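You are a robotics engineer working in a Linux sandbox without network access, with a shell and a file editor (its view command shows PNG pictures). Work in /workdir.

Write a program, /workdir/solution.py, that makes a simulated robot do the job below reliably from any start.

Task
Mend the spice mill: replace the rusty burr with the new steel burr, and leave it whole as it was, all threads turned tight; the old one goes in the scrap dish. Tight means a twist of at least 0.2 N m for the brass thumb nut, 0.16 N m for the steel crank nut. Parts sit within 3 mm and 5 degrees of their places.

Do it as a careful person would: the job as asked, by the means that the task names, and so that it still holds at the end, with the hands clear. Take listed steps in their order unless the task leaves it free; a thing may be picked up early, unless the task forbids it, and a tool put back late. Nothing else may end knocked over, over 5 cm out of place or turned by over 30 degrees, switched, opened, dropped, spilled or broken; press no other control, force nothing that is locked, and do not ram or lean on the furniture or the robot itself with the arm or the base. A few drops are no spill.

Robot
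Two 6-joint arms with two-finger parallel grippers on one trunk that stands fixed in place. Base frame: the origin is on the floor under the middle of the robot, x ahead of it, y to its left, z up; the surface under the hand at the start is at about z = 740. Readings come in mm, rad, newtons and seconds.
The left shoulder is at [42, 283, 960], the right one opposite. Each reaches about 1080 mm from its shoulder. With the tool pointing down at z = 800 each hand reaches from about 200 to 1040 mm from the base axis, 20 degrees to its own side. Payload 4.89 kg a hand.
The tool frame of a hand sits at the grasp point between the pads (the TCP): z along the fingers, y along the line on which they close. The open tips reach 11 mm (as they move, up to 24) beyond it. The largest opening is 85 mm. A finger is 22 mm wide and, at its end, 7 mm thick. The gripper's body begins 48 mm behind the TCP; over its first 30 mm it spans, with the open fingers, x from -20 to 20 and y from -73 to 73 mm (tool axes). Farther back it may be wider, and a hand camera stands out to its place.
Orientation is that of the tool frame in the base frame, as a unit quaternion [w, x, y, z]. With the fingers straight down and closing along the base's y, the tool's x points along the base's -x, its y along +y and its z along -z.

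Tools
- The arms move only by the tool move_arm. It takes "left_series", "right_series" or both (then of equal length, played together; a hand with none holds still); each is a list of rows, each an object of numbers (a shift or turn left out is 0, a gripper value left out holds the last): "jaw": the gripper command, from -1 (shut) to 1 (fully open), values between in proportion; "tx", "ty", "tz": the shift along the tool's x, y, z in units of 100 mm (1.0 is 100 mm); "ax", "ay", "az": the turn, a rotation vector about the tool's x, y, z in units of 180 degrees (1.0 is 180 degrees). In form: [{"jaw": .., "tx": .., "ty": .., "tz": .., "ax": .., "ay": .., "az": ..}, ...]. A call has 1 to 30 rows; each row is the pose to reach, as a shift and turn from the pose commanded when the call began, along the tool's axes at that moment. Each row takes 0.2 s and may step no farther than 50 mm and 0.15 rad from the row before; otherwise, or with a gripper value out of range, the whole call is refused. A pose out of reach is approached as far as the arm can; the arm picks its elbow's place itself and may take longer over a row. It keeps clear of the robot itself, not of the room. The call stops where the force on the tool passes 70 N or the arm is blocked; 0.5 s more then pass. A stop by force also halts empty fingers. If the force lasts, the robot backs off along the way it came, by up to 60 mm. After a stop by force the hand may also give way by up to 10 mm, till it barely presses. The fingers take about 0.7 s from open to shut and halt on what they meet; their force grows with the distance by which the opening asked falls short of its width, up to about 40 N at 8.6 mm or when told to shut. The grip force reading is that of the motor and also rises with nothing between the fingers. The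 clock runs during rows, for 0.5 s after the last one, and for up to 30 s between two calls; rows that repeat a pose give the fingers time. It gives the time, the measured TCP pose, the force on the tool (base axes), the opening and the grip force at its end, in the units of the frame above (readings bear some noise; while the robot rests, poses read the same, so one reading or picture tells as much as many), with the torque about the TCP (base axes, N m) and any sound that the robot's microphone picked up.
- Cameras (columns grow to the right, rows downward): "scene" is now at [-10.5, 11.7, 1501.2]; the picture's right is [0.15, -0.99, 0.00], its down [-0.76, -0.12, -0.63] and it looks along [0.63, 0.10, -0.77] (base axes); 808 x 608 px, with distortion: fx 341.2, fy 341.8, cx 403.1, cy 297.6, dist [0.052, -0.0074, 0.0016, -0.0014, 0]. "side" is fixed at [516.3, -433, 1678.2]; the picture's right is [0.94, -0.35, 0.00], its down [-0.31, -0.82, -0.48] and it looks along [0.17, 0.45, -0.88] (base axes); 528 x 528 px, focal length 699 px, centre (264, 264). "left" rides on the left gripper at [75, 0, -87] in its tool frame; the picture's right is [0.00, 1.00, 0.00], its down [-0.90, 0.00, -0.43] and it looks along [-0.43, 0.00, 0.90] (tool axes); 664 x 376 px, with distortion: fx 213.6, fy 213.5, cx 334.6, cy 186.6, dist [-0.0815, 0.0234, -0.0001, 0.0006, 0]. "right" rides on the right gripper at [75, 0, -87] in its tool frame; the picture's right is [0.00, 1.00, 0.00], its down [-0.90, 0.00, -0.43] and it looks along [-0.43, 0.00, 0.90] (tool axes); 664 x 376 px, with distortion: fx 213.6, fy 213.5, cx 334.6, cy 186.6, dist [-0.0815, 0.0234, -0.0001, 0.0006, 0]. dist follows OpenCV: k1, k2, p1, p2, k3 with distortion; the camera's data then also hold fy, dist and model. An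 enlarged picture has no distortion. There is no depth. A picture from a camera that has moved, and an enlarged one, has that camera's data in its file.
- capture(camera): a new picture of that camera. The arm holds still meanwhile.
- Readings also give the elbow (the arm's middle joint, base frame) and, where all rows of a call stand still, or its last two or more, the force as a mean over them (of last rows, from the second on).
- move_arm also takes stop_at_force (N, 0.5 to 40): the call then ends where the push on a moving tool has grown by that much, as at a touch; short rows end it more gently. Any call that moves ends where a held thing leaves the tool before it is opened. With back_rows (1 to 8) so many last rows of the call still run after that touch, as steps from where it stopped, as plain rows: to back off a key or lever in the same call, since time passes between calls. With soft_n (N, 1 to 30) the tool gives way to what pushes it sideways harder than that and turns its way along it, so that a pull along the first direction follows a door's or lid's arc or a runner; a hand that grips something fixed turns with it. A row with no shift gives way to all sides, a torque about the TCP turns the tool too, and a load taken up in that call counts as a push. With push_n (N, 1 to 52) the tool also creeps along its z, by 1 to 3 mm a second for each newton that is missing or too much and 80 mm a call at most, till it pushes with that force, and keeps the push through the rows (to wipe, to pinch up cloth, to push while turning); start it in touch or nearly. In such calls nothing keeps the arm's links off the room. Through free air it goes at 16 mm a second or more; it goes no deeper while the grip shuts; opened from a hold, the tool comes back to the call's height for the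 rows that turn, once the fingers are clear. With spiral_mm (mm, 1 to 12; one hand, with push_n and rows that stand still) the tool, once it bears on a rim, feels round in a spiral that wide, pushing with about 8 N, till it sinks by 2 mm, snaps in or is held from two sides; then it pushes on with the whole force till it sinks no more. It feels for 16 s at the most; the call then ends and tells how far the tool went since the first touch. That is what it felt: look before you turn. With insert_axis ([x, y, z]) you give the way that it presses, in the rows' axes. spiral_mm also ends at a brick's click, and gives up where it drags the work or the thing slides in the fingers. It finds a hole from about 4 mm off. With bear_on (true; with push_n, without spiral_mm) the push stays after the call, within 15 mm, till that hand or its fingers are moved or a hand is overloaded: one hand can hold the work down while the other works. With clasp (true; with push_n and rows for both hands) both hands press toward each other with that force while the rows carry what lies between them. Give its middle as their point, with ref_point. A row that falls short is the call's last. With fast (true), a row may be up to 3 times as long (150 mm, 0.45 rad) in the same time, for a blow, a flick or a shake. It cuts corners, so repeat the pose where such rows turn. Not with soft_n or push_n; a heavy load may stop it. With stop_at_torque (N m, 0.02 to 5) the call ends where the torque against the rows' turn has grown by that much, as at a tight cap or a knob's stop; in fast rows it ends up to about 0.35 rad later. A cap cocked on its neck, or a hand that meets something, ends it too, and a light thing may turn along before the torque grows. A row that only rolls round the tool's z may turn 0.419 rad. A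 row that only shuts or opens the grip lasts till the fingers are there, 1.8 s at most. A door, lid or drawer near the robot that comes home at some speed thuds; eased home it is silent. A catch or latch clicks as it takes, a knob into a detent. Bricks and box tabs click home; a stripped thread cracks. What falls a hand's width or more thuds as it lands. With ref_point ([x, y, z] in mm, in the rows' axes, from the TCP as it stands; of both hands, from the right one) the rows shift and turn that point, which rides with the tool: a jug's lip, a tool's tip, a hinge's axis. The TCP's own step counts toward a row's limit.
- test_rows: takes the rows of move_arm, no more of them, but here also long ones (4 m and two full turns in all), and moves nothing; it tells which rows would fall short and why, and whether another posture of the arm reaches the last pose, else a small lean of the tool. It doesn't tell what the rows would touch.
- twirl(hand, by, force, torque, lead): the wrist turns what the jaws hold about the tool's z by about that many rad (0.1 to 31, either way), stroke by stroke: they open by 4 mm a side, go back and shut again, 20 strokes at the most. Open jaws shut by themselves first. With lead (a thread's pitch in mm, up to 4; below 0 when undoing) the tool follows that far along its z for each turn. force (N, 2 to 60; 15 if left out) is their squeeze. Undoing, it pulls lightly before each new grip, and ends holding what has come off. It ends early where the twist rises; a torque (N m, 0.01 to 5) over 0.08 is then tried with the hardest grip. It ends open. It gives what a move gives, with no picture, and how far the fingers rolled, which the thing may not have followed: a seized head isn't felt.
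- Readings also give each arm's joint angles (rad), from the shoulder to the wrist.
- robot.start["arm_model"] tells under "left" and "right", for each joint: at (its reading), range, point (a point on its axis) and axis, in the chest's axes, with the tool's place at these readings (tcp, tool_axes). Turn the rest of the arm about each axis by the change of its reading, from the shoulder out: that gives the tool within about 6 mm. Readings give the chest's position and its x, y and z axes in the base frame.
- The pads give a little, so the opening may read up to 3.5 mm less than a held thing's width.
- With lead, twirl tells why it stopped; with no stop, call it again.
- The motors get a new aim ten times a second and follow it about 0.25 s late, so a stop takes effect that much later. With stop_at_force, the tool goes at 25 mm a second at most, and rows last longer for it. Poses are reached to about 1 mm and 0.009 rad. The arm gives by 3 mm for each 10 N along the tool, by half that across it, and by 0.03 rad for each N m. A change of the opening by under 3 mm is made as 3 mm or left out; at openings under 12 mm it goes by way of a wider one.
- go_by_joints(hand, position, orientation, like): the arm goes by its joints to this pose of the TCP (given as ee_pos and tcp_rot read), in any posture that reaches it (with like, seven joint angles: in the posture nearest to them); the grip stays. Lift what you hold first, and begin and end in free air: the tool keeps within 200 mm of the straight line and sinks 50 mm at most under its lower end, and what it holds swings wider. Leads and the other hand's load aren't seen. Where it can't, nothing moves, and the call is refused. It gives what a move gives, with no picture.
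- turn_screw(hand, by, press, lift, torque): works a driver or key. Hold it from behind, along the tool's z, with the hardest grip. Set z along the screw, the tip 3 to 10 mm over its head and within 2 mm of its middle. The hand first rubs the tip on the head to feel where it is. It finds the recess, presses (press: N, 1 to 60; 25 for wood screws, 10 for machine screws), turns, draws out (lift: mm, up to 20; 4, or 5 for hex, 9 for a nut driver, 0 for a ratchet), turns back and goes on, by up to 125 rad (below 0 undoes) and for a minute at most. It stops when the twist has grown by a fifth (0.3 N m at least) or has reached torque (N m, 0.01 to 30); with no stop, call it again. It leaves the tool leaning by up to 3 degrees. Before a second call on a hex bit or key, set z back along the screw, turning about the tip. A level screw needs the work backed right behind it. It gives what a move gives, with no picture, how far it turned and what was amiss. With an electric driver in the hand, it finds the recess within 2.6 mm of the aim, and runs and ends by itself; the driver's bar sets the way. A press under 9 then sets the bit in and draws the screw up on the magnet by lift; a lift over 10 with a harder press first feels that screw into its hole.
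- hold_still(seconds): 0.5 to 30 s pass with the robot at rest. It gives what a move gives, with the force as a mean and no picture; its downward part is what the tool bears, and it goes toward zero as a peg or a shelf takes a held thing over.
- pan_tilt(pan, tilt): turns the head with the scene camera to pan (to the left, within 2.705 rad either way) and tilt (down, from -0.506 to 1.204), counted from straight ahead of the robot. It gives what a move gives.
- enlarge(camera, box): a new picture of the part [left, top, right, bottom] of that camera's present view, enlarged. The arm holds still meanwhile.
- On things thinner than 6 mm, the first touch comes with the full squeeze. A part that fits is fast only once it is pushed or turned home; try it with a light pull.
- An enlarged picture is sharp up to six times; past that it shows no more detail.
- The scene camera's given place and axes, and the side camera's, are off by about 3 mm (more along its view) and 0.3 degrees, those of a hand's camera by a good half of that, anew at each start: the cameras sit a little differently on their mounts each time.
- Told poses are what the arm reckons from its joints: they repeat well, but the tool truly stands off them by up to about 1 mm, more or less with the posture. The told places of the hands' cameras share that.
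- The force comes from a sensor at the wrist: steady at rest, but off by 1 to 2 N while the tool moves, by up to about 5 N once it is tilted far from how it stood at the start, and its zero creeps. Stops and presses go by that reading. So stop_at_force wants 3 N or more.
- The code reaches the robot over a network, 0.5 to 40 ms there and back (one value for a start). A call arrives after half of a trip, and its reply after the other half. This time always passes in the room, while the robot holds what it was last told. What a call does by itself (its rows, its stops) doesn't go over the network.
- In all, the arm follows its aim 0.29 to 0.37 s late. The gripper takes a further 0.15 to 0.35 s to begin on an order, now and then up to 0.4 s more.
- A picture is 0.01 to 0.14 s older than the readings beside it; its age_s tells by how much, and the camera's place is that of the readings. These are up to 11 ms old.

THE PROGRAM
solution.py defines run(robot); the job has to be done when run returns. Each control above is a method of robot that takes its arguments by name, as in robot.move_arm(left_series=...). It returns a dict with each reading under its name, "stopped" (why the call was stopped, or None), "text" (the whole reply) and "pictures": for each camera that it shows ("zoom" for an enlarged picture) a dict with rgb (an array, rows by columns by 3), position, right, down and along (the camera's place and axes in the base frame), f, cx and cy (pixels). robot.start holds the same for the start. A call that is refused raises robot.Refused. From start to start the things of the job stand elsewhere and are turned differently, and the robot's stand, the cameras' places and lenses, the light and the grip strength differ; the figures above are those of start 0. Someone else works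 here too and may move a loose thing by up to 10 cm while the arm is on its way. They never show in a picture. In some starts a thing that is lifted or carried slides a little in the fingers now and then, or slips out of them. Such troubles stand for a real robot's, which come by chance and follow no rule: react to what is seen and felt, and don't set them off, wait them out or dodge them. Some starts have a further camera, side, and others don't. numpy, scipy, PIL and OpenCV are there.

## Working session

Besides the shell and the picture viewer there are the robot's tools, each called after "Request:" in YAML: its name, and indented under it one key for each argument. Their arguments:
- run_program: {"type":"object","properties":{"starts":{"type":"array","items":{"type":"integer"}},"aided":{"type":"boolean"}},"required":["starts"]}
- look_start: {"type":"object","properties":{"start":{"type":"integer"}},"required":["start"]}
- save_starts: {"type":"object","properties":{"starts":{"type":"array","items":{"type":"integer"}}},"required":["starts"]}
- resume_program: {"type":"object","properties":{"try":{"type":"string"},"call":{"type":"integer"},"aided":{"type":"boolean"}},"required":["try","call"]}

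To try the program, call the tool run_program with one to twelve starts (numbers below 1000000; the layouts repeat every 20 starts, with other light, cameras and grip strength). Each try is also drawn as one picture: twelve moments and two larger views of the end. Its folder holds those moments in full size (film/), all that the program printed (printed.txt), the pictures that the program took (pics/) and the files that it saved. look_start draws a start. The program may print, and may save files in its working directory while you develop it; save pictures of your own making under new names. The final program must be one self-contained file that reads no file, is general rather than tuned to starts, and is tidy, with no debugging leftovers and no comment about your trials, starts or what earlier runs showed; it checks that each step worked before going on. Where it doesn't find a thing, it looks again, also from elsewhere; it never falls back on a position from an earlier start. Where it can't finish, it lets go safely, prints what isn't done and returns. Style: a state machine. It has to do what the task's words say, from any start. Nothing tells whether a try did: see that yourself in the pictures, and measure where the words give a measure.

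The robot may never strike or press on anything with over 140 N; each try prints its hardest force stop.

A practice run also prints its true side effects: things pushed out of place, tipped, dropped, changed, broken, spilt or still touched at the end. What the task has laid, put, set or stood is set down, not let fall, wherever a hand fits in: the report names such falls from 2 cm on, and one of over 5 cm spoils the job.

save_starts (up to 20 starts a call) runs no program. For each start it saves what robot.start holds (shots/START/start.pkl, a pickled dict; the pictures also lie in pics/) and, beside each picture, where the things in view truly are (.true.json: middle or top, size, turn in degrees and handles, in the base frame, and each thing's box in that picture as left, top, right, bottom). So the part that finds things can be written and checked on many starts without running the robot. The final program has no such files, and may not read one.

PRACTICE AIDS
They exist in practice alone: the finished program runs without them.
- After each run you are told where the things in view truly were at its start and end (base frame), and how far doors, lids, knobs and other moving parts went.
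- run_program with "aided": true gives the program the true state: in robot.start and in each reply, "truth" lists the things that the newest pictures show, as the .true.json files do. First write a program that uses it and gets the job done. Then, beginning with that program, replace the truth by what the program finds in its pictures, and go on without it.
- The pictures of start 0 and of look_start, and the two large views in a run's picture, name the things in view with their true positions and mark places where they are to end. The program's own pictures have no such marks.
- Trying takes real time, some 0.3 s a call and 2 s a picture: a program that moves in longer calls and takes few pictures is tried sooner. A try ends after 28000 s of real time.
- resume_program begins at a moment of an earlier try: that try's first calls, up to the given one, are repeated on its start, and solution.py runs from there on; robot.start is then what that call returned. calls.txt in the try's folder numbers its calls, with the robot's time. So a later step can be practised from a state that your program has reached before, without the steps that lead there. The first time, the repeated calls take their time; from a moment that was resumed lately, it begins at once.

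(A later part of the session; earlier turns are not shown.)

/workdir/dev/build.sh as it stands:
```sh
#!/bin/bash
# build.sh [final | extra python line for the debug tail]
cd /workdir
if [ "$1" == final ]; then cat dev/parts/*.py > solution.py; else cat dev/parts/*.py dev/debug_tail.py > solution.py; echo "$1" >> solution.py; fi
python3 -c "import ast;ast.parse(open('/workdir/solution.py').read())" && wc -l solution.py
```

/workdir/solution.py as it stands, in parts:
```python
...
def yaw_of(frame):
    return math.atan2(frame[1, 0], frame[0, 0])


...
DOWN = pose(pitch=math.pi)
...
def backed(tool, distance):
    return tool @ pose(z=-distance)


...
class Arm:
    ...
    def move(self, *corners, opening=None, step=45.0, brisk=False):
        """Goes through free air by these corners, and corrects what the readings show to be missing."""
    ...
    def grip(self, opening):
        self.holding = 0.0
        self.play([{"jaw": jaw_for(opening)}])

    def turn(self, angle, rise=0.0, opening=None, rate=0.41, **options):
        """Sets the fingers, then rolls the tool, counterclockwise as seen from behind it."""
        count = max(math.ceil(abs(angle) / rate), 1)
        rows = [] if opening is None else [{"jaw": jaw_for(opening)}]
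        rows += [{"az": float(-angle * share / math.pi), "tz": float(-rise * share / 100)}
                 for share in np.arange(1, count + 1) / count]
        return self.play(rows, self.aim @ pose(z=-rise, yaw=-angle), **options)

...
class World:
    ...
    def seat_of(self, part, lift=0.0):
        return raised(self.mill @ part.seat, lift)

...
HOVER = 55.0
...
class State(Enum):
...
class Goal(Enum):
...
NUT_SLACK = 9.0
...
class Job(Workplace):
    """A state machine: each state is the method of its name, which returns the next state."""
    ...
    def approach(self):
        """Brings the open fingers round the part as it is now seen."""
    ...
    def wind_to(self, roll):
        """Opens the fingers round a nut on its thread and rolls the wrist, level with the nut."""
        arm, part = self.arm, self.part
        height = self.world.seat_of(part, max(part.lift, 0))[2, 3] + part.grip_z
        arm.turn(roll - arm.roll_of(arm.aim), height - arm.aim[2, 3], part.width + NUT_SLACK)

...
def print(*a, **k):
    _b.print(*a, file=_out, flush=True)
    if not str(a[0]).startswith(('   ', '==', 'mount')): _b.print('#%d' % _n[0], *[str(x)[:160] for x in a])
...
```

```bash
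cd /workdir && cat dev/parts/55_workplace.py
```

```text
# ---------------------------------------------------------------- getting about and finding things

CEILING = TABLE_Z + 330
DOUBTFUL, SURE = 0.43, 0.56     # support of a match


class Workplace:
    """The robot at the table."""

    def __init__(self, robot):
        self.robot = robot
        self.world = World()
        self.arms = Arm(robot, "left"), Arm(robot, "right")

    # Getting about

    def held(self):
        """The solids in the hand, in the tool frame."""
        return [solid for part in self.world.parts if part.in_hand is not None
                for solid in placed(part.solids, part.in_hand)]

    def body(self, tool, opening):
        return self.arm.body(tool, opening) + placed(self.held(), tool)

    def travel(self, goal, opening=None):
        """Takes the hand to the goal, going no higher than the things on the way demand."""
        arm, obstacles = self.arm, self.world.obstacles()
        height = max(arm.aim[2, 3], goal[2, 3])
        while True:
            corners = [arm.lifted(tool, height) for tool in (arm.aim, goal)]
            bodies = (self.body(tool, max(arm.opening, opening or 0))
                      for tool in [corners[0], *arm.way(*corners, 25.0, 0.25)])
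            if height > CEILING or all(lowest(body) > TABLE_Z + 20 and gap(body, obstacles, 14) >= 14
                                       for body in bodies):
                break
            height += 25
        if height - goal[2, 3] > 40:
            arm.move(*corners, opening=opening, brisk=not arm.holding)
            arm.move(goal, step=30.0)
        else:
            arm.move(*corners, goal, opening=opening, brisk=not arm.holding)

    def park(self, arm):
        """Takes an empty hand up and out of the way."""
        rest = arm.rolled([430, arm.outboard * 600, CEILING + 50], 0)
        with suppress(FellShort):
            arm.move(arm.lifted(arm.aim, CEILING), rest, brisk=True)

    def arm_for(self, point):
        """An arm that reaches this point from above, the one in use first."""
        return next((arm for arm in (self.arm, *self.arms) if arm.reaches_down(point)), self.arm)

    def use(self, arm):
        if arm is not self.arm:
            self.park(self.arm)
            self.arm = arm
        if not arm.calibrated and arm.reaches_down(carry(self.world.mill, 300 * UP)):
            self.calibrate()

    # Taking pictures

    def views_around(self, point, height, zoom, rolls=(-1.4, 0, 1.4)):
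        """Pictures of a point from several sides, with the hand about this high over it."""
        arm, views, obstacles = self.arm, [], self.world.obstacles()
        inward, ahead = unit((arm.base - point) * [1, 1, 0]), np.array([1.0, 0, 0])
        shifts = [*np.outer((0, -60, 60, 120, 200), inward), *np.outer((70, 140), ahead)]
        opening = None if arm.holding else 85
        for roll in sorted(rolls, reverse=arm.roll_of(arm.aim) > 0):
            tools = (arm.rolled(point + (height + lift) * UP + shift, roll)
                     for lift in (0, 60, 120) for shift in shifts)
            tool = next((tool for tool in tools if arm.reaches(tool)
                         and gap(self.body(tool, opening or arm.opening), obstacles) > 20), None)
            if tool is not None:
                with suppress(FellShort):
                    self.travel(tool, opening)
                views.append(arm.look(point if zoom > 1 else None, zoom, self.held()))
        return views

    def look_at(self, part, at):
        """A picture of a part and what is around it, from where the hand is."""
        close = part.radius < 50 and apart(at, self.world.mill) > 110
        return self.arm.look(part.middle(at), 2.5 if close else 1.6, self.held())

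    def overviews(self):
        """Sets of pictures of the whole table, the scene camera's first: those at hand, then new ones."""
        robot, pictures = self.robot, self.robot.start["pictures"]
        yield [View(pictures["scene"])] + [View(pictures[arm.side], arm.mount, placed(gripper(85), arm.at))
                                           for arm in self.arms]
        for pan, side, roll in ((0.0, 250, 0.0), (0.3, 420, 1.5), (-0.3, 150, -1.5)):
            views = []
            for arm in self.arms:
                arm.move(arm.lifted(arm.aim, CEILING),
                         arm.rolled([560, arm.outboard * side, CEILING + 70], arm.outboard * roll), opening=85)
                views.append(arm.look())
                self.park(arm)
            robot.pan_tilt(pan=pan, tilt=0.88)
            yield [View(robot.capture(camera="scene")["pictures"]["scene"]), *views]

    # The mill and the things around it

    def read_overview(self, views):
        """Finds what is still unknown of the mill, the leaflet, the table, the dish and the board."""
        world = self.world
        if world.mill is None:
            bare = world.assembly(world.crank, world.old_burr)
            match = best_of(search(bare, yaws(FLAT, math.pi, 0.13), views, (250, 900, -450, 600), 10))
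            if match.support < 0.33:
                return
            world.mill = match.pose
            self.sight_crank(views)
        if world.leaflet is None:
            match = best_of(search(LEAFLET, yaws(FLAT @ pose(yaw=-math.pi / 2), 2.0, 0.07), views,
                                   (550, 1250, -450, 650), 14, world.solids()))
            world.leaflet = match.pose if match.support > 0.33 else None
        world.table = TableMap(views[0], world.mill[:3, 3], world.solids())
        if world.dish is None:
            world.dish = self.search_flat(DISH, views, world.table.area)
        if world.board is None:
            world.board = self.search_flat(BOARD, views, world.table.area)

    def search_flat(self, solids, views, area):
        """Finds the white dish or the blue board by outline and colour. Gives its pose, or None."""
        world = self.world
        others = world.solids(solids)
        inside = np.array([(x, y, 6.0) for x in (-45, -30, 30, 45) for y in (-25, 0, 25)])
        for match in search(solids, yaws(FLAT, math.pi, 0.15), views, area, 8, others, count=14):
            colour = colour_at(views, carry(match.pose, inside), others)
            if match.support > 0.33 and colour is not None:
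                red, _, blue = colour - world.table.wood
                if (red > 0 and blue - red > 0.3) if solids is DISH else (red < -0.3 and blue - red > 0.7):
                    return match.pose
        return None

    def sight_crank(self, views):
        """Finds which way the crank points on the mill, and with it the square of the burr."""
        world, crank = self.world, self.world.crank
        rests = yaws(pose(z=TABLE_Z + crank.seat[2, 3]), math.tau, 0.08)
        match = best_of(fit(CRANK, guess, views, 6, (2, 2, 0.5, 0.01, 0.01, 1), world.solids(crank))
                        for guess in guesses(CRANK, rests, views, around(world.mill, 2), 4))
        for part in (crank, world.old_burr, world.new_burr):
            part.seat = pose(z=part.seat[2, 3], yaw=yaw_of(inverse(world.mill) @ match.pose))
        return match.support > 0.4

    def calibrate(self):
        """Works out how the hand's camera sits on its mount, from pictures all round the mill."""
        arm, world = self.arm, self.world
        for _ in range(3):
            views = []
            for roll, side, height in ((-2.3, 0, 265), (-0.8, 35, 300), (0.8, -35, 300), (2.3, 0, 265)):
                tool = arm.rolled(carry(world.mill, height * UP), roll) @ pose(y=side)
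                if arm.reaches(tool):
                    self.travel(tool, 85)
                    views.append(arm.look(carry(world.mill, 130 * UP), 1.5))
            match = fit(world.assembly(), world.mill, views, 7, mount=arm.mount)
            if match.support > 0.55:
                world.mill, arm.calibrated = match.pose, True
                return views
            arm.mount[:] = np.eye(4)
            self.search_mill()
        raise Impasse("the mill can't be seen clearly")

    def sight_mill(self, views):
        """Updates the mill's pose from pictures, or else searches for it. Tells whether it had stayed put."""
        world = self.world
        match = fit(world.assembly(), world.mill, views, 4)
        if match.support < 0.65:
            match = best_of([match, *(fit(world.assembly(), match.pose, views, reach) for reach in (4, 12))])
        if match.support < 0.45:
            self.search_mill()
            return False
        stayed = apart(match.pose, world.mill) < 6
        world.mill = match.pose
        return stayed

    def search_mill(self):
        arm, world = self.arm, self.world
        arm.move(arm.lifted(arm.aim, CEILING))
        for radius, rolls in ((130, (-1.2, 1.2)), (300, (-2.4, 0, 2.4))):
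            views = self.views_around(world.mill[:3, 3], 370, 1, rolls)
            rests = yaws(FLAT @ rotation(world.mill), math.pi, 0.13)
            match = best_of(search(world.assembly(), rests, views, around(world.mill, radius), 8))
            if match.support > 0.36:
                world.mill = match.pose
                return
        raise Impasse("the mill can't be found")

    def sight_dish(self, view):
        """Updates the dish's pose from a picture, or else searches for it. Tells whether it had stayed put."""
        world, before = self.world, self.world.dish
        match = fit(DISH, before, [view], 10, others=world.solids(DISH))
        if match.support > 0.5:
            world.dish = match.pose
            return apart(match.pose, before) < 12
        for radius, height in ((130, 230), (300, 330)):
            views = self.views_around(before[:3, 3], height, 1, (-1.2, 1.2))
            found = self.search_flat(DISH, views, around(before, radius))
            if found is not None:
                world.dish = found
                return False
        raise Impasse("the scrap dish can't be found")

    # Loose parts

    def sight_loose(self, part, guess):
        """Looks for a loose part where it should be. Notes its pose, or that it is lost."""
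        view = self.look_at(part, guess)
        match = best_of(fit(part.solids, guess, [view], reach, STAYED, self.world.solids(part)) for reach in (5, 12))
        if match.merit / 2 > (DOUBTFUL if apart(match.pose, guess) < 2.5 else SURE):
            part.pose = match.pose
        else:
            part.lose(guess)

    def is_taken(self, part, at):
        """Whether a known thing stands where the part's core would be; crank and hopper go round the spindle."""
        centre = at @ pose(*part.centre)
        threaded = part.radius > 50 and apart(centre, self.world.mill) < 25
        return not threaded and distance_to(self.world.solids(), centre[None, :3, 3])[0] < 5

    def has_colour(self, part, at, views):
        """Whether the thing at this pose is as red as the part should be."""
        colour = colour_at(views, carry(at, ring(0, 0.3 * part.width, -8, 8).points + part.holds[0].centre))
        redness = 0 if colour is None else (colour - self.world.table.wood) @ [1, -1, 0]
        return part.redness[0] < redness < part.redness[1]

    def likeliest(self, part, matches, views):
        """The best match that doesn't sink into what bears it; set upright if the pictures bear that out."""
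        others = self.world.solids()

        def worth(match):
            points = points_on(placed(part.solids, match.pose))
            sunk = -min(distance_to(others, points).min(), points[:, 2].min() - TABLE_Z, -1)
            return match.merit - 0.08 * min(sunk, 4)

        best = max(matches, key=worth, default=Match(np.eye(4)))
        if tilt_of(best.pose) > 0.2:
            return best
        upright = fit(part.solids, pose(*best.pose[:3, 3], yaw_of(best.pose)), views, 3, LEVEL, others)
        if upright.pose[2, 3] < TABLE_Z + 2.5:
            upright.pose[2, 3] = TABLE_Z
        return upright if upright.support > best.support - 0.04 else best

    def search_part(self, part, views, area, level, height, step):
        """Matches of a part in any attitude up to this height over a level: first of its core, then of its spin."""
        others, matches, cores = self.world.solids(), [], []
        for view in views:
            view.explain(others)

        def misfit(at):
            return -sum(agreement(placed(part.solids, at), np.zeros((1, 3)), view, step)[0] for view in views)

        rests = [raised(rest, level) for rest in part.attitudes]
        for core in search(part.core, rests, views, area, step, others, FREE, 12, height):
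            ends = carry(core.pose, [part.centre - 10 * UP, part.centre + 10 * UP])
            is_new = all(np.abs(ends - other).max() > 2 for other in cores)
            if core.weakest > 0.25 and is_new and not self.is_taken(part, core.pose):
                cores.append(ends)
                for over in (False, True):
                    spins = part.period * spread(part.period, 0.15)
                    at = min((core.pose @ part.turned(spin, over) for spin in spins), key=misfit)
                    matches.append(fit(part.solids, at, views, 1.5 * step, FREE, others))
        if part is self.world.crank:        # its flat hub may have slid under something
            rests = yaws(raised(resting(CRANK), level), math.tau, 0.13)
            matches += search(CRANK, rests, views, area, step, others, LOOSE, 4)
        return sorted(matches, key=lambda match: -match.merit)

    def examine(self, part, guess):
        """The best match of a part near a guess, in close pictures from several sides."""
        world, middle = self.world, part.middle(guess)
        foot = lowest(placed(part.solids, guess))
        self.use(self.arm_for(middle + 100 * UP))
        views = self.views_around(middle, middle[2] - foot + 80, 2.2 if part.radius < 50 else 1.5)
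        level = max(lowest(placed(part.core, guess)) - 8, TABLE_Z)
        match = self.likeliest(part, [
            fit(part.solids, guess, views, 5, FREE, world.solids()),
            *self.search_part(part, views, around(guess @ pose(*part.centre), 14), level, 18, 2.5)], views)
        on_clutter = distance_to(world.table.clutter, part.middle(match.pose)[None])[0] < 0
        if (self.is_taken(part, match.pose) or not self.has_colour(part, match.pose, views)
                or on_clutter and match.weakest < SURE):
            return Match(guess)
        return match

    def sightings_in(self, part, views, area, level, height):
        """Searches pictures for the part, and examines the likeliest things that they show."""
        examined = []
        for match in self.search_part(part, views, area, level, height, 4 + part.radius / 40):
            middle = part.middle(match.pose)
            if match.weakest > 0.25 and len(examined) < 2 and all(math.dist(middle, other) > 20 for other in examined):
                examined.append(middle)
                yield self.examine(part, match.pose)

    def sightings_on_mill(self, part):
        """Looks for the part on its own spindle or stud, in the well round the burr, and anywhere on the mill."""
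        world = self.world
        for _ in range(2):
            views = self.views_around(carry(world.mill, 130 * UP), 160, 1.5, (-2, 0, 2))
            if self.sight_mill(views):
                break
        seat, others = world.seat_of(part), world.solids()
        if not any(other.on_mill and np.allclose(other.seat, part.seat) for other in world.parts):
            rests = [rest for lift in (0, 6, 12)
                     for rest in yaws(pose(z=seat[2, 3] + lift), part.period, 2 / max(part.radius / 4, 8))]
            yield self.likeliest(part, [fit(part.solids, guess, views, 5, LOOSE, others)
                                        for guess in guesses(part.solids, rests, views, around(seat, 8), 3)], views)
        if part.turns:
            leaning = [world.mill @ rest @ pose(*-part.centre) @ part.turned(over=over)
                       for rest in yaws(WELL, math.tau, 0.35) for over in (False, True)]
            matches = (fit(part.solids, at, views, 4, SETTLED, others) for at in leaning)
            match = best_of(match for match in matches if not self.is_taken(part, match.pose))
            if match.weakest > DOUBTFUL:
                yield self.examine(part, match.pose)
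        yield from self.sightings_in(part, views, around(world.mill, 105), TABLE_Z + PLATE_TOP, 90)

    def sightings_on_table(self, part, place):
        point = np.array([*place[:2, 3], TABLE_Z])
        self.use(self.arm_for(point + 270 * UP))
        yield from self.sightings_in(part, self.views_around(point, 270, 1.5), around(place, 170), TABLE_Z, 20)

    def sightings(self, part):
        """Matches of a lost part: where it was last seen, then on the mill and the table, nearby places first."""
        world = self.world
        last = next(at for at in (part.last_seen, world.board, world.mill) if at is not None)
        solids = placed(part.solids, last)
        at_rest = lowest(solids) < TABLE_Z + 8 or gap(solids, world.solids()) < 3
        if last is part.last_seen and at_rest and apart(last, world.seat_of(part)) > 10:
            yield self.examine(part, last)
        x0, x1, y0, y1 = world.table.area
        places = [last, *[pose(x, y) for y in np.arange(y0 + 170, y1, 300) for x in (x0 + 150, x0 + 450)]]
        searches = [(apart(world.mill, last) - 150, self.sightings_on_mill(part)),
                    *[(apart(place, last), self.sightings_on_table(part, place)) for place in places]]
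        for _, matches in sorted(searches, key=lambda item: item[0]):
            yield from matches

    def hunt(self, part):
        """Searches for a lost part until it is seen for sure, and notes where it is."""
        best = Match(np.eye(4))
        for match in self.sightings(part):
            best = best_of([best, match])
            if best.weakest > SURE:
                break
        if best.weakest < DOUBTFUL:
            raise Unavailable(f"the {part.name} can't be found")
        off = inverse(self.world.seat_of(part)) @ best.pose
        fits = part.turns or (off[2, 3] < 3 and abs(wrap(yaw_of(off), part.period)) < 0.1)
        if fits and apart(off, FLAT) < 3 and tilt_of(off) < 0.15:
            part.on_mill, part.lift = True, float(np.clip(off[2, 3], 0, part.turns))
        else:
            part.pose = best.pose
```

```bash
cd /workdir && grep -h -E "stop_at_tor': 0\.(3|26|24|2)[0-9]*\}" runs/040_start7[01]/debug.txt | cut -c1-210; echo; for s in runs/040_start*; do echo -n "$(basename $s): "; grep -E "stop_at_tor': 0\.(3|26|24|2)[0-9]*\}" $s/debug.txt | sed -E "s/.*stop_at_tor': (0\.[0-9]{1,2}).*Tz (-?[0-9.]+) op [0-9.]+ ?(row)?.*/\1:\2\3/" | tr '\n' ' '; echo; done
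```

```text
   #230 597s l rows 18 {'stop_at_tor': 0.30000000000000004} (622.7 33.3 871.5 y62.7 t0.5) w 1.50 F [-0.1 -0.9 -0.5] Tz -0.15 op 25.4 row 9 (left hand): the torque grew by the amount asked; the comm
   #232 600s l rows 18 {'stop_at_tor': 0.30000000000000004} (622.6 33.2 871.6 y61.1 t0.6) w 1.47 F [ 0.3 -0.1 -1.1] Tz -0.30 op 25.4 row 4 (left hand): the torque grew by the amount asked; the comm
   #265 694s l rows 18 {'stop_at_tor': 0.30000000000000004} (628.9 197.0 871.8 y74.2 t0.2) w 1.45 F [0.4 0.1 0. ] Tz -0.19 op 25.7 row 11 (left hand): the torque grew by the amount asked; the com
   #267 697s l rows 18 {'stop_at_tor': 0.30000000000000004} (628.9 196.9 871.8 y72.8 t0.2) w 1.42 F [-0.3 -0.3 -0.8] Tz -0.16 op 25.7 row 4 (left hand): the torque grew by the amount asked; the comm
   #319 826s l rows 18 {'stop_at_tor': 0.26} (625.8 114.7 947.6 y71.7 t0.2) w 1.54 F [-0.1  0.  -0.5] Tz -0.28 op 27.3 row 9 (left hand): the torque grew by the amount asked; the comm
   #321 829s l rows 18 {'stop_at_tor': 0.26} (625.8 114.8 947.6 y69.8 t0.2) w 1.51 F [-0.1 -0.3 -0.7] Tz -0.29 op 27.3 row 4 (left hand): the torque grew by the amount asked; the comm
   #235 614s l rows 18 {'stop_at_tor': 0.30000000000000004} (504.9 -80.4 872.2 y50.6 t0.2) w 1.53 F [ 0.7  0.  -0.3] Tz -0.12 op 25.5 row 9 (left hand): the torque grew by the amount asked; the comm
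   #237 617s l rows 18 {'stop_at_tor': 0.30000000000000004} (504.8 -80.4 872.3 y49.6 t0.2) w 1.51 F [ 0.3  0.2 -0.4] Tz -0.16 op 25.2 row 4 (left hand): the torque grew by the amount asked; the comm
   #270 714s l rows 18 {'stop_at_tor': 0.30000000000000004} (454.2 76.6 871.5 y51.4 t0.1) w 1.36 F [ 1.6 -0.1 -0.2] Tz -0.24 op 25.2 row 12 (left hand): the torque grew by the amount asked; the com
   #272 717s l rows 18 {'stop_at_tor': 0.30000000000000004} (454.2 76.6 871.5 y49.8 t0.1) w 1.33 F [0.7 0.  0.2] Tz -0.30 op 25.2 row 4 (left hand): the torque grew by the amount asked; the comm
   #323 850s l rows 18 {'stop_at_tor': 0.26} (476.6 -1.8 947.6 y62.1 t0.3) w 1.65 F [ 0.8  0.5 -0.2] Tz -0.27 op 27.3 row 7 (left hand): the torque grew by the amount asked; the comm
   #325 854s l rows 18 {'stop_at_tor': 0.26} (476.7 -1.7 947.6 y60.4 t0.4) w 1.62 F [ 0.8  0.  -0.2] Tz -0.28 op 27.3 row 4 (left hand): the torque grew by the amount asked; the comm

040_start63: 0.30:-0.28row 0.30:-0.31row 0.30:-0.24row 0.30:-0.18row 0.26:-0.26row 0.26:-0.28row 
040_start64: 0.30:-0.19row 0.30:-0.13row 0.30:-0.23row 0.30:-0.30row 0.26:-0.25row 0.26:-0.29row 
040_start65: 0.30:0.00row 0.30:-0.18row 0.30:-0.25row 0.30:-0.27row 0.26:-0.16row 0.26:-0.07row 
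040_start66: 0.30:-0.13row 0.30:-0.26row 0.30:-0.25row 0.30:-0.20row 0.26:-0.30row 0.26:-0.31row 
040_start67: 0.30:-0.20row 0.30:-0.17row 0.30:-0.28row 0.30:-0.30row 0.26:-0.30row 0.26:-0.31row 
040_start68: 0.30:-0.12row 0.30:-0.29row 0.30:-0.03 0.30:0.01 0.24:0.00 0.24:-0.01 0.30:-0.16row 0.30:-0.32row 0.26:-0.29row 0.26:-0.25row 
040_start69: 0.30:-0.20row 0.30:-0.32row 0.30:-0.16row 0.30:-0.33row 0.26:-0.31row 0.26:-0.35row 
040_start70: 0.30:-0.15row 0.30:-0.30row 0.30:-0.19row 0.30:-0.16row 0.26:-0.28row 0.26:-0.29row 
040_start71: 0.30:-0.12row 0.30:-0.16row 0.30:-0.24row 0.30:-0.30row 0.26:-0.27row 0.26:-0.28row 
040_start72: 0.30:-0.23row 0.30:-0.29row 0.30:-0.23row 0.30:-0.28row 0.26:-0.25row 0.26:-0.26row 
040_start73: 0.30:-0.07row 0.30:-0.15row 0.30:-0.27row 0.30:-0.28row 0.26:-0.26row 0.26:-0.26row 
040_start74: 0.30:-0.07row 0.30:-0.26row 0.30:-0.09row 0.30:-0.20row 0.26:-0.23row 0.26:-0.28row 
```

```bash
cd /workdir; grep -h "^== CHECK" runs/040_start{65,72,73,74}/debug.txt; cat > dev/x_torque.py <<'EOF'

def _true_yaw(job, at):
    o = job.robot.capture(camera=job.arm.side)
    things = o['truth']['things'] if isinstance(o['truth'], dict) else o['truth']
    near = [t for t in things if 'nut' in t['name'] and math.dist(t['centre'][:2], at[:2, 3]) < 12]
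    mill = [t for t in things if t['name'] == 'wooden spice mill']
    return (near[0]['yaw'] if near else None, mill[0]['yaw'] if mill else None)
def _probe(self):
    w, arm = self.world, self.arm
    for part in (w.steel_nut, *w.brass_nuts):
        self.part, self.goal = part, Goal.MILL
        self.approach()
        self.wind_to(1.9)
        zero = arm.torque[2]
        out = ['%s zero %.2f yaw %s' % (part.name, zero, _true_yaw(self, w.seat_of(part)))]
        arm.grip(0)
        for k in range(9):
            arm.turn(-0.014, rate=0.014)
            out.append('%.1f:%.2f:%s' % (math.degrees(yaw_of(arm.at @ DOWN)), arm.torque[2] - zero, _true_yaw(self, w.seat_of(part))[0]))
        out.append(str(_true_yaw(self, w.seat_of(part))))
        _b.print(' '.join(out))
        arm.grip(part.width + NUT_SLACK)
        arm.move(backed(arm.aim, HOVER))
    return State.DONE
Job.check = _probe
EOF
dev/build.sh "_RESUME=('040_start73',$(grep -h '^== CHECK' runs/040_start73/debug.txt | sed -E 's/.*#([0-9]+).*/\1/'),'CHECK')"; cat dev/x_torque.py >> solution.py; tail -28 solution.py | head -3
```

```text
== CHECK steel crank nut #317 819s cpu 189
== CHECK steel crank nut #317 804s cpu 192
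== CHECK steel crank nut #316 827s cpu 188
== CHECK steel crank nut #315 812s cpu 191
2268 solution.py
    start = {k: v for k, v in r.start.items() if k != 'truth'}
    _pickle.dump(dict(log=_log, looks=_looks, states=_states, table={**vars(w.table), 'clutter': [(b.low, b.high) for b, _ in w.table.clutter]} if w.table else None, start=start), open('debug.pkl', 'wb'))
_RESUME=('040_start73',316,'CHECK')
```

Request:
resume_program:
  try: "040_start73"
  call: 316
  aided: true

```text
start 73: the program ran to its end; ended at 887 s after 86 calls; force stops 0; side effects: none; picture: runs/041_start73/film.png
truly, at the start (base frame, mm): wooden spice mill middle [368.0, 77.0, 836.0], turned -126.0 degrees; steel burr middle [491.0, 376.0, 786.0], turned -145.0 degrees; copper hopper middle [368.0, 77.0, 873.0], turned -81.0 degrees; mill crank middle [329.0, 71.0, 925.0], turned -171.0 degrees; brass thumb nut middle [355.0, 158.0, 853.0], turned -126.0 degrees; brass thumb nut middle [380.0, -4.0, 853.0], turned -126.0 degrees; steel crank nut middle [368.0, 77.0, 927.0], turned -126.0 degrees; rusty burr middle [368.0, 77.0, 880.0], turned -171.0 degrees; spice scrap top [479.0, -132.0, 744.0], turned -63.0 degrees; scrap dish middle [479.0, -132.0, 752.0], turned -63.0 degrees; spice mill drawer middle [348.0, 91.0, 774.0], slid to 0.0 (shut 0.0, open 70.0); spare part board middle [492.0, 338.0, 750.0], turned -100.0 degrees
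truly, at the end (base frame, mm): wooden spice mill middle [369.0, 78.0, 836.0], turned -126.0 degrees; steel burr middle [370.0, 78.0, 880.0], turned 9.0 degrees; copper hopper middle [369.0, 77.0, 873.0], turned -81.0 degrees; mill crank middle [331.0, 71.0, 925.0], turned -171.0 degrees; brass thumb nut middle [357.0, 159.0, 853.0], turned -145.0 degrees; brass thumb nut middle [381.0, -4.0, 853.0], turned 173.0 degrees; steel crank nut middle [369.0, 78.0, 927.0], turned 178.0 degrees; rusty burr middle [477.0, -137.0, 782.0], turned -29.0 degrees; spice scrap top [479.0, -132.0, 744.0], turned -63.0 degrees; spice mill drawer middle [350.0, 92.0, 774.0], slid to 0.0 (shut 0.0, open 70.0); scrap dish middle [479.0, -132.0, 752.0], turned -63.0 degrees; spice mill leaflet middle [725.0, 112.0, 873.0], turned -74.0 degrees; spare part board middle [492.0, 338.0, 750.0], turned -100.0 degrees
truly, parts that move: spice mill drawer slides from 0 (shut) to 70 (open) mm: 0 at the start, 0 to 0 on the way, 0 at the end
steel crank nut zero 0.00 yaw (-176.0, -126.0) 77.8:0.27:-176.0 76.8:0.27:-177.0 76.2:0.29:-178.0 75.2:0.31:-179.0 74.6:0.31:-179.0 73.5:0.28:180.0 73.0:0.32:179.0 71.9:0.33:178.0 71.4:0.31:178.0 (178.0, -126.0)
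brass thumb nut zero 0.01 yaw (-145.0, -126.0) 86.8:0.10:-145.0 85.9:0.13:-145.0 84.9:0.01:-145.0 84.0:0.02:-145.0 83.4:0.09:-145.0 82.6:0.14:-145.0 81.7:0.10:-145.0 81.0:0.21:-145.0 80.3:0.23:-145.0 (-145.0, -126.0)
brass thumb nut zero 0.01 yaw (178.0, -126.0) 70.4:0.19:178.0 69.8:0.37:177.0 68.8:0.40:176.0 68.2:0.41:176.0 67.4:0.33:175.0 66.6:0.41:175.0 65.8:0.41:174.0 65.3:0.35:174.0 64.5:0.45:173.0 (173.0, -126.0)
#402 END real 61s sim 887s
```

```bash
cd /workdir && sed -i 's/for k in range(9):/for k in range(16):/; s/arm.turn(-0.014, rate=0.014)/arm.turn(-0.02, rate=0.02)/' dev/x_torque.py && sed -i "s/out.append('%.1f:%.2f:%s' % (math.degrees(yaw_of(arm.at @ DOWN)), arm.torque\[2\] - zero, _true_yaw(self, w.seat_of(part))\[0\]))/out.append('%.2f:%d' % (arm.torque[2] - zero, _true_yaw(self, w.seat_of(part))[0]))/" dev/x_torque.py && dev/build.sh "_RESUME=('040_start72',317,'CHECK')"; cat dev/x_torque.py >> solution.py
```

```text
2268 solution.py
```

Request:
resume_program:
  try: "040_start72"
  call: 317
  aided: true

```text
start 72: the program ran to its end; ended at 881 s after 128 calls; force stops 0; side effects: none; picture: runs/042_start72/film.png
truly, at the start (base frame, mm): wooden spice mill middle [427.0, 118.0, 836.0], turned -97.0 degrees; steel burr middle [523.0, 328.0, 786.0], turned 159.0 degrees; copper hopper middle [427.0, 118.0, 873.0], turned -52.0 degrees; mill crank middle [397.0, 94.0, 925.0], turned -142.0 degrees; brass thumb nut middle [376.0, 183.0, 853.0], turned -97.0 degrees; brass thumb nut middle [478.0, 54.0, 853.0], turned -97.0 degrees; steel crank nut middle [427.0, 118.0, 927.0], turned -97.0 degrees; rusty burr middle [427.0, 118.0, 880.0], turned -142.0 degrees; spice scrap top [554.0, -60.0, 744.0],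 turned -94.0 degrees; scrap dish middle [554.0, -60.0, 752.0], turned -94.0 degrees; spice mill drawer middle [403.0, 121.0, 774.0], slid to 0.0 (shut 0.0, open 70.0)
truly, at the end (base frame, mm): wooden spice mill middle [427.0, 117.0, 836.0], turned -97.0 degrees; steel burr middle [426.0, 117.0, 880.0], turned -52.0 degrees; copper hopper middle [427.0, 117.0, 873.0], turned -52.0 degrees; mill crank middle [396.0, 93.0, 925.0], turned -142.0 degrees; brass thumb nut middle [376.0, 182.0, 853.0], turned -150.0 degrees; brass thumb nut middle [477.0, 53.0, 853.0], turned -110.0 degrees; steel crank nut middle [427.0, 117.0, 927.0], turned -173.0 degrees; rusty burr middle [556.0, -61.0, 782.0], turned 53.0 degrees; spice scrap top [554.0, -60.0, 744.0], turned -94.0 degrees; spice mill drawer middle [403.0, 120.0, 774.0], slid to 0.0 (shut 0.0, open 70.0); scrap dish middle [554.0, -60.0, 752.0], turned -94.0 degrees; spice mill leaflet middle [796.0, 138.0, 873.0], turned -98.0 degrees; spare part board middle [563.0, 366.0, 750.0], turned -105.0 degrees
truly, parts that move: spice mill drawer slides from 0 (shut) to 70 (open) mm: 0 at the start, 0 to 0 on the way, 0 at the end
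steel crank nut zero 0.01 yaw (-164.0, -97.0) 0.26:-164 0.29:-165 0.29:-166 0.32:-168 0.31:-169 0.32:-170 0.32:-171 0.31:-172 0.32:-173 0.50:-174 0.48:-174 0.45:-174 0.45:-174 0.42:-174 0.40:-174 0.37:-174 (-174.0, -97.0)
brass thumb nut zero 0.02 yaw (-148.0, -97.0) 0.25:-148 0.26:-148 0.18:-148 0.24:-148 0.23:-148 0.19:-149 0.18:-149 0.15:-149 0.15:-149 0.07:-149 0.13:-149 0.21:-149 0.26:-149 0.27:-150 0.34:-150 0.38:-150 (-150.0, -97.0)
brass thumb nut zero 0.02 yaw (-105.0, -97.0) 0.33:-105 0.34:-106 0.34:-107 0.37:-107 0.32:-108 0.32:-108 0.31:-108 0.25:-108 0.31:-109 0.27:-109 0.21:-109 0.23:-109 0.25:-109 0.20:-109 0.19:-109 0.21:-110 (-110.0, -97.0)
#445 END real 82s sim 882s
```

```bash
cd /workdir && dev/build.sh "_RESUME=('040_start74',315,'CHECK')"; cat dev/x_torque.py >> solution.py
```

```text
2268 solution.py
```

Request:
resume_program:
  try: "040_start74"
  call: 315
  aided: true

```text
start 74: the program ran to its end; ended at 889 s after 128 calls; force stops 0; side effects: none; picture: runs/043_start74/film.png
truly, at the start (base frame, mm): wooden spice mill middle [362.0, 219.0, 836.0], turned -83.0 degrees; steel burr middle [558.0, 327.0, 786.0], turned -30.0 degrees; copper hopper middle [362.0, 219.0, 873.0], turned -38.0 degrees; mill crank middle [339.0, 188.0, 925.0], turned -128.0 degrees; brass thumb nut middle [298.0, 269.0, 853.0], turned -83.0 degrees; brass thumb nut middle [427.0, 169.0, 853.0], turned -83.0 degrees; steel crank nut middle [362.0, 219.0, 927.0], turned -83.0 degrees; rusty burr middle [362.0, 219.0, 880.0], turned -128.0 degrees; spice scrap top [550.0, -209.0, 744.0], turned -64.0 degrees; striped t-shirt middle [624.0, 626.0, 771.0], its own corners (two of the hem, then the upper outer ends)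 [[658.0, 598.0, 742.0], [600.0, 609.0, 741.0], [538.0, 594.0, 741.0], [672.0, 663.0, 741.0]], the middle of its top edge [560.0, 645.0, 759.0], 20% lying open; spare part board middle [527.0, 303.0, 750.0], turned -77.0 degrees
truly, at the end (base frame, mm): wooden spice mill middle [363.0, 217.0, 836.0], turned -84.0 degrees; steel burr middle [364.0, 217.0, 880.0], turned -129.0 degrees; copper hopper middle [363.0, 217.0, 873.0], turned -39.0 degrees; mill crank middle [339.0, 187.0, 925.0], turned -129.0 degrees; brass thumb nut middle [299.0, 269.0, 853.0], turned -140.0 degrees; brass thumb nut middle [427.0, 166.0, 853.0], turned -155.0 degrees; steel crank nut middle [363.0, 217.0, 927.0], turned -161.0 degrees; rusty burr middle [549.0, -210.0, 782.0], turned -54.0 degrees; spice scrap top [550.0, -209.0, 744.0], turned -64.0 degrees; spice mill drawer middle [339.0, 215.0, 774.0], slid to 0.0 (shut 0.0, open 70.0); spare part board middle [527.0, 303.0, 750.0], turned -77.0 degrees; spice mill leaflet middle [793.0, -41.0, 873.0], turned -91.0 degrees; scrap dish middle [550.0, -209.0, 752.0], turned -64.0 degrees
truly, parts that move: spice mill drawer slides from 0 (shut) to 70 (open) mm: 0 at the start, 0 to 0 on the way, 0 at the end
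steel crank nut zero 0.01 yaw (-154.0, -84.0) 0.28:-154 0.27:-156 0.28:-157 0.29:-158 0.28:-159 0.28:-160 0.36:-161 0.52:-161 0.47:-161 0.47:-161 0.45:-161 0.42:-161 0.40:-161 0.36:-161 0.34:-161 0.32:-161 (-161.0, -84.0)
brass thumb nut zero 0.00 yaw (-138.0, -84.0) 0.24:-138 0.21:-138 0.20:-139 0.27:-139 0.22:-139 0.24:-139 0.21:-139 0.13:-139 0.08:-139 0.15:-140 0.12:-140 0.09:-140 0.05:-140 0.10:-140 0.15:-140 0.23:-140 (-140.0, -84.0)
brass thumb nut zero 0.00 yaw (-153.0, -84.0) 0.30:-153 0.34:-153 0.30:-153 0.31:-154 0.22:-154 0.21:-154 0.22:-154 0.17:-154 0.21:-154 0.19:-155 0.17:-155 0.14:-155 0.11:-155 0.10:-155 0.07:-155 0.10:-155 (-155.0, -84.0)
#443 END real 89s sim 889s
```

```bash
cd /workdir && dev/build.sh "_RESUME=('040_start65',317,'CHECK')"; cat dev/x_torque.py >> solution.py
```

```text
2268 solution.py
```

Request:
resume_program:
  try: "040_start65"
  call: 317
  aided: true

```text
start 65: the program ran to its end; ended at 898 s after 128 calls; force stops 0; side effects: none; picture: runs/044_start65/film.png
truly, at the start (base frame, mm): wooden spice mill middle [531.0, 49.0, 836.0], turned -66.0 degrees; steel burr middle [686.0, 281.0, 782.0], turned -130.0 degrees; copper hopper middle [531.0, 49.0, 873.0], turned -21.0 degrees; mill crank middle [517.0, 13.0, 925.0], turned -111.0 degrees; brass thumb nut middle [454.0, 79.0, 853.0], turned -66.0 degrees; brass thumb nut middle [607.0, 20.0, 853.0], turned -66.0 degrees; steel crank nut middle [531.0, 49.0, 927.0], turned -66.0 degrees; rusty burr middle [531.0, 49.0, 880.0], turned -111.0 degrees; spice scrap top [649.0, -164.0, 744.0], turned -125.0 degrees; scrap dish middle [649.0, -164.0, 752.0], turned -125.0 degrees; spice mill drawer middle [509.0, 39.0, 774.0],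 slid to 0.0 (shut 0.0, open 70.0); spare part board middle [687.0, 358.0, 750.0], turned -103.0 degrees
truly, at the end (base frame, mm): wooden spice mill middle [531.0, 49.0, 836.0], turned -66.0 degrees; steel burr middle [532.0, 49.0, 880.0], turned 158.0 degrees; copper hopper middle [531.0, 50.0, 873.0], turned -21.0 degrees; mill crank middle [518.0, 13.0, 925.0], turned -112.0 degrees; brass thumb nut middle [455.0, 79.0, 853.0], turned -112.0 degrees; brass thumb nut middle [608.0, 20.0, 853.0], turned -118.0 degrees; steel crank nut middle [531.0, 49.0, 927.0], turned 151.0 degrees; rusty burr middle [644.0, -165.0, 782.0], turned -24.0 degrees; spice scrap top [649.0, -164.0, 744.0], turned -125.0 degrees; spice mill drawer middle [509.0, 40.0, 774.0], slid to 0.0 (shut 0.0, open 70.0); scrap dish middle [649.0, -164.0, 752.0], turned -125.0 degrees; spice mill leaflet middle [894.0, 64.0, 873.0], turned -83.0 degrees; spare part board middle [687.0, 358.0, 750.0], turned -103.0 degrees
truly, parts that move: spice mill drawer slides from 0 (shut) to 70 (open) mm: 0 at the start, 0 to 0 on the way, 0 at the end
steel crank nut zero 0.02 yaw (156.0, -66.0) 0.12:156 0.24:156 0.29:155 0.29:155 0.29:154 0.33:152 0.32:151 0.36:151 0.46:151 0.53:151 0.59:151 0.64:151 0.54:151 0.49:151 0.43:151 0.46:151 (151.0, -66.0)
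brass thumb nut zero 0.01 yaw (-104.0, -66.0) 0.30:-104 0.30:-106 0.37:-107 0.35:-108 0.36:-109 0.43:-110 0.38:-110 0.38:-110 0.31:-111 0.37:-111 0.29:-111 0.31:-111 0.22:-111 0.24:-112 0.22:-112 0.19:-112 (-112.0, -66.0)
brass thumb nut zero 0.01 yaw (-110.0, -66.0) 0.34:-111 0.40:-111 0.43:-111 0.47:-112 0.43:-113 0.46:-113 0.47:-114 0.50:-115 0.55:-116 0.52:-117 0.47:-117 0.46:-117 0.40:-117 0.40:-118 0.39:-118 0.37:-118 (-118.0, -66.0)
#445 END real 96s sim 898s
```

```bash
cd /workdir; dev/build.sh "_DROP={'*':0.5,'crank':0.6,'steel crank nut':0.6,'table':0.35,'early':0.7,'seed':4}"
```

```text
2268 solution.py
```

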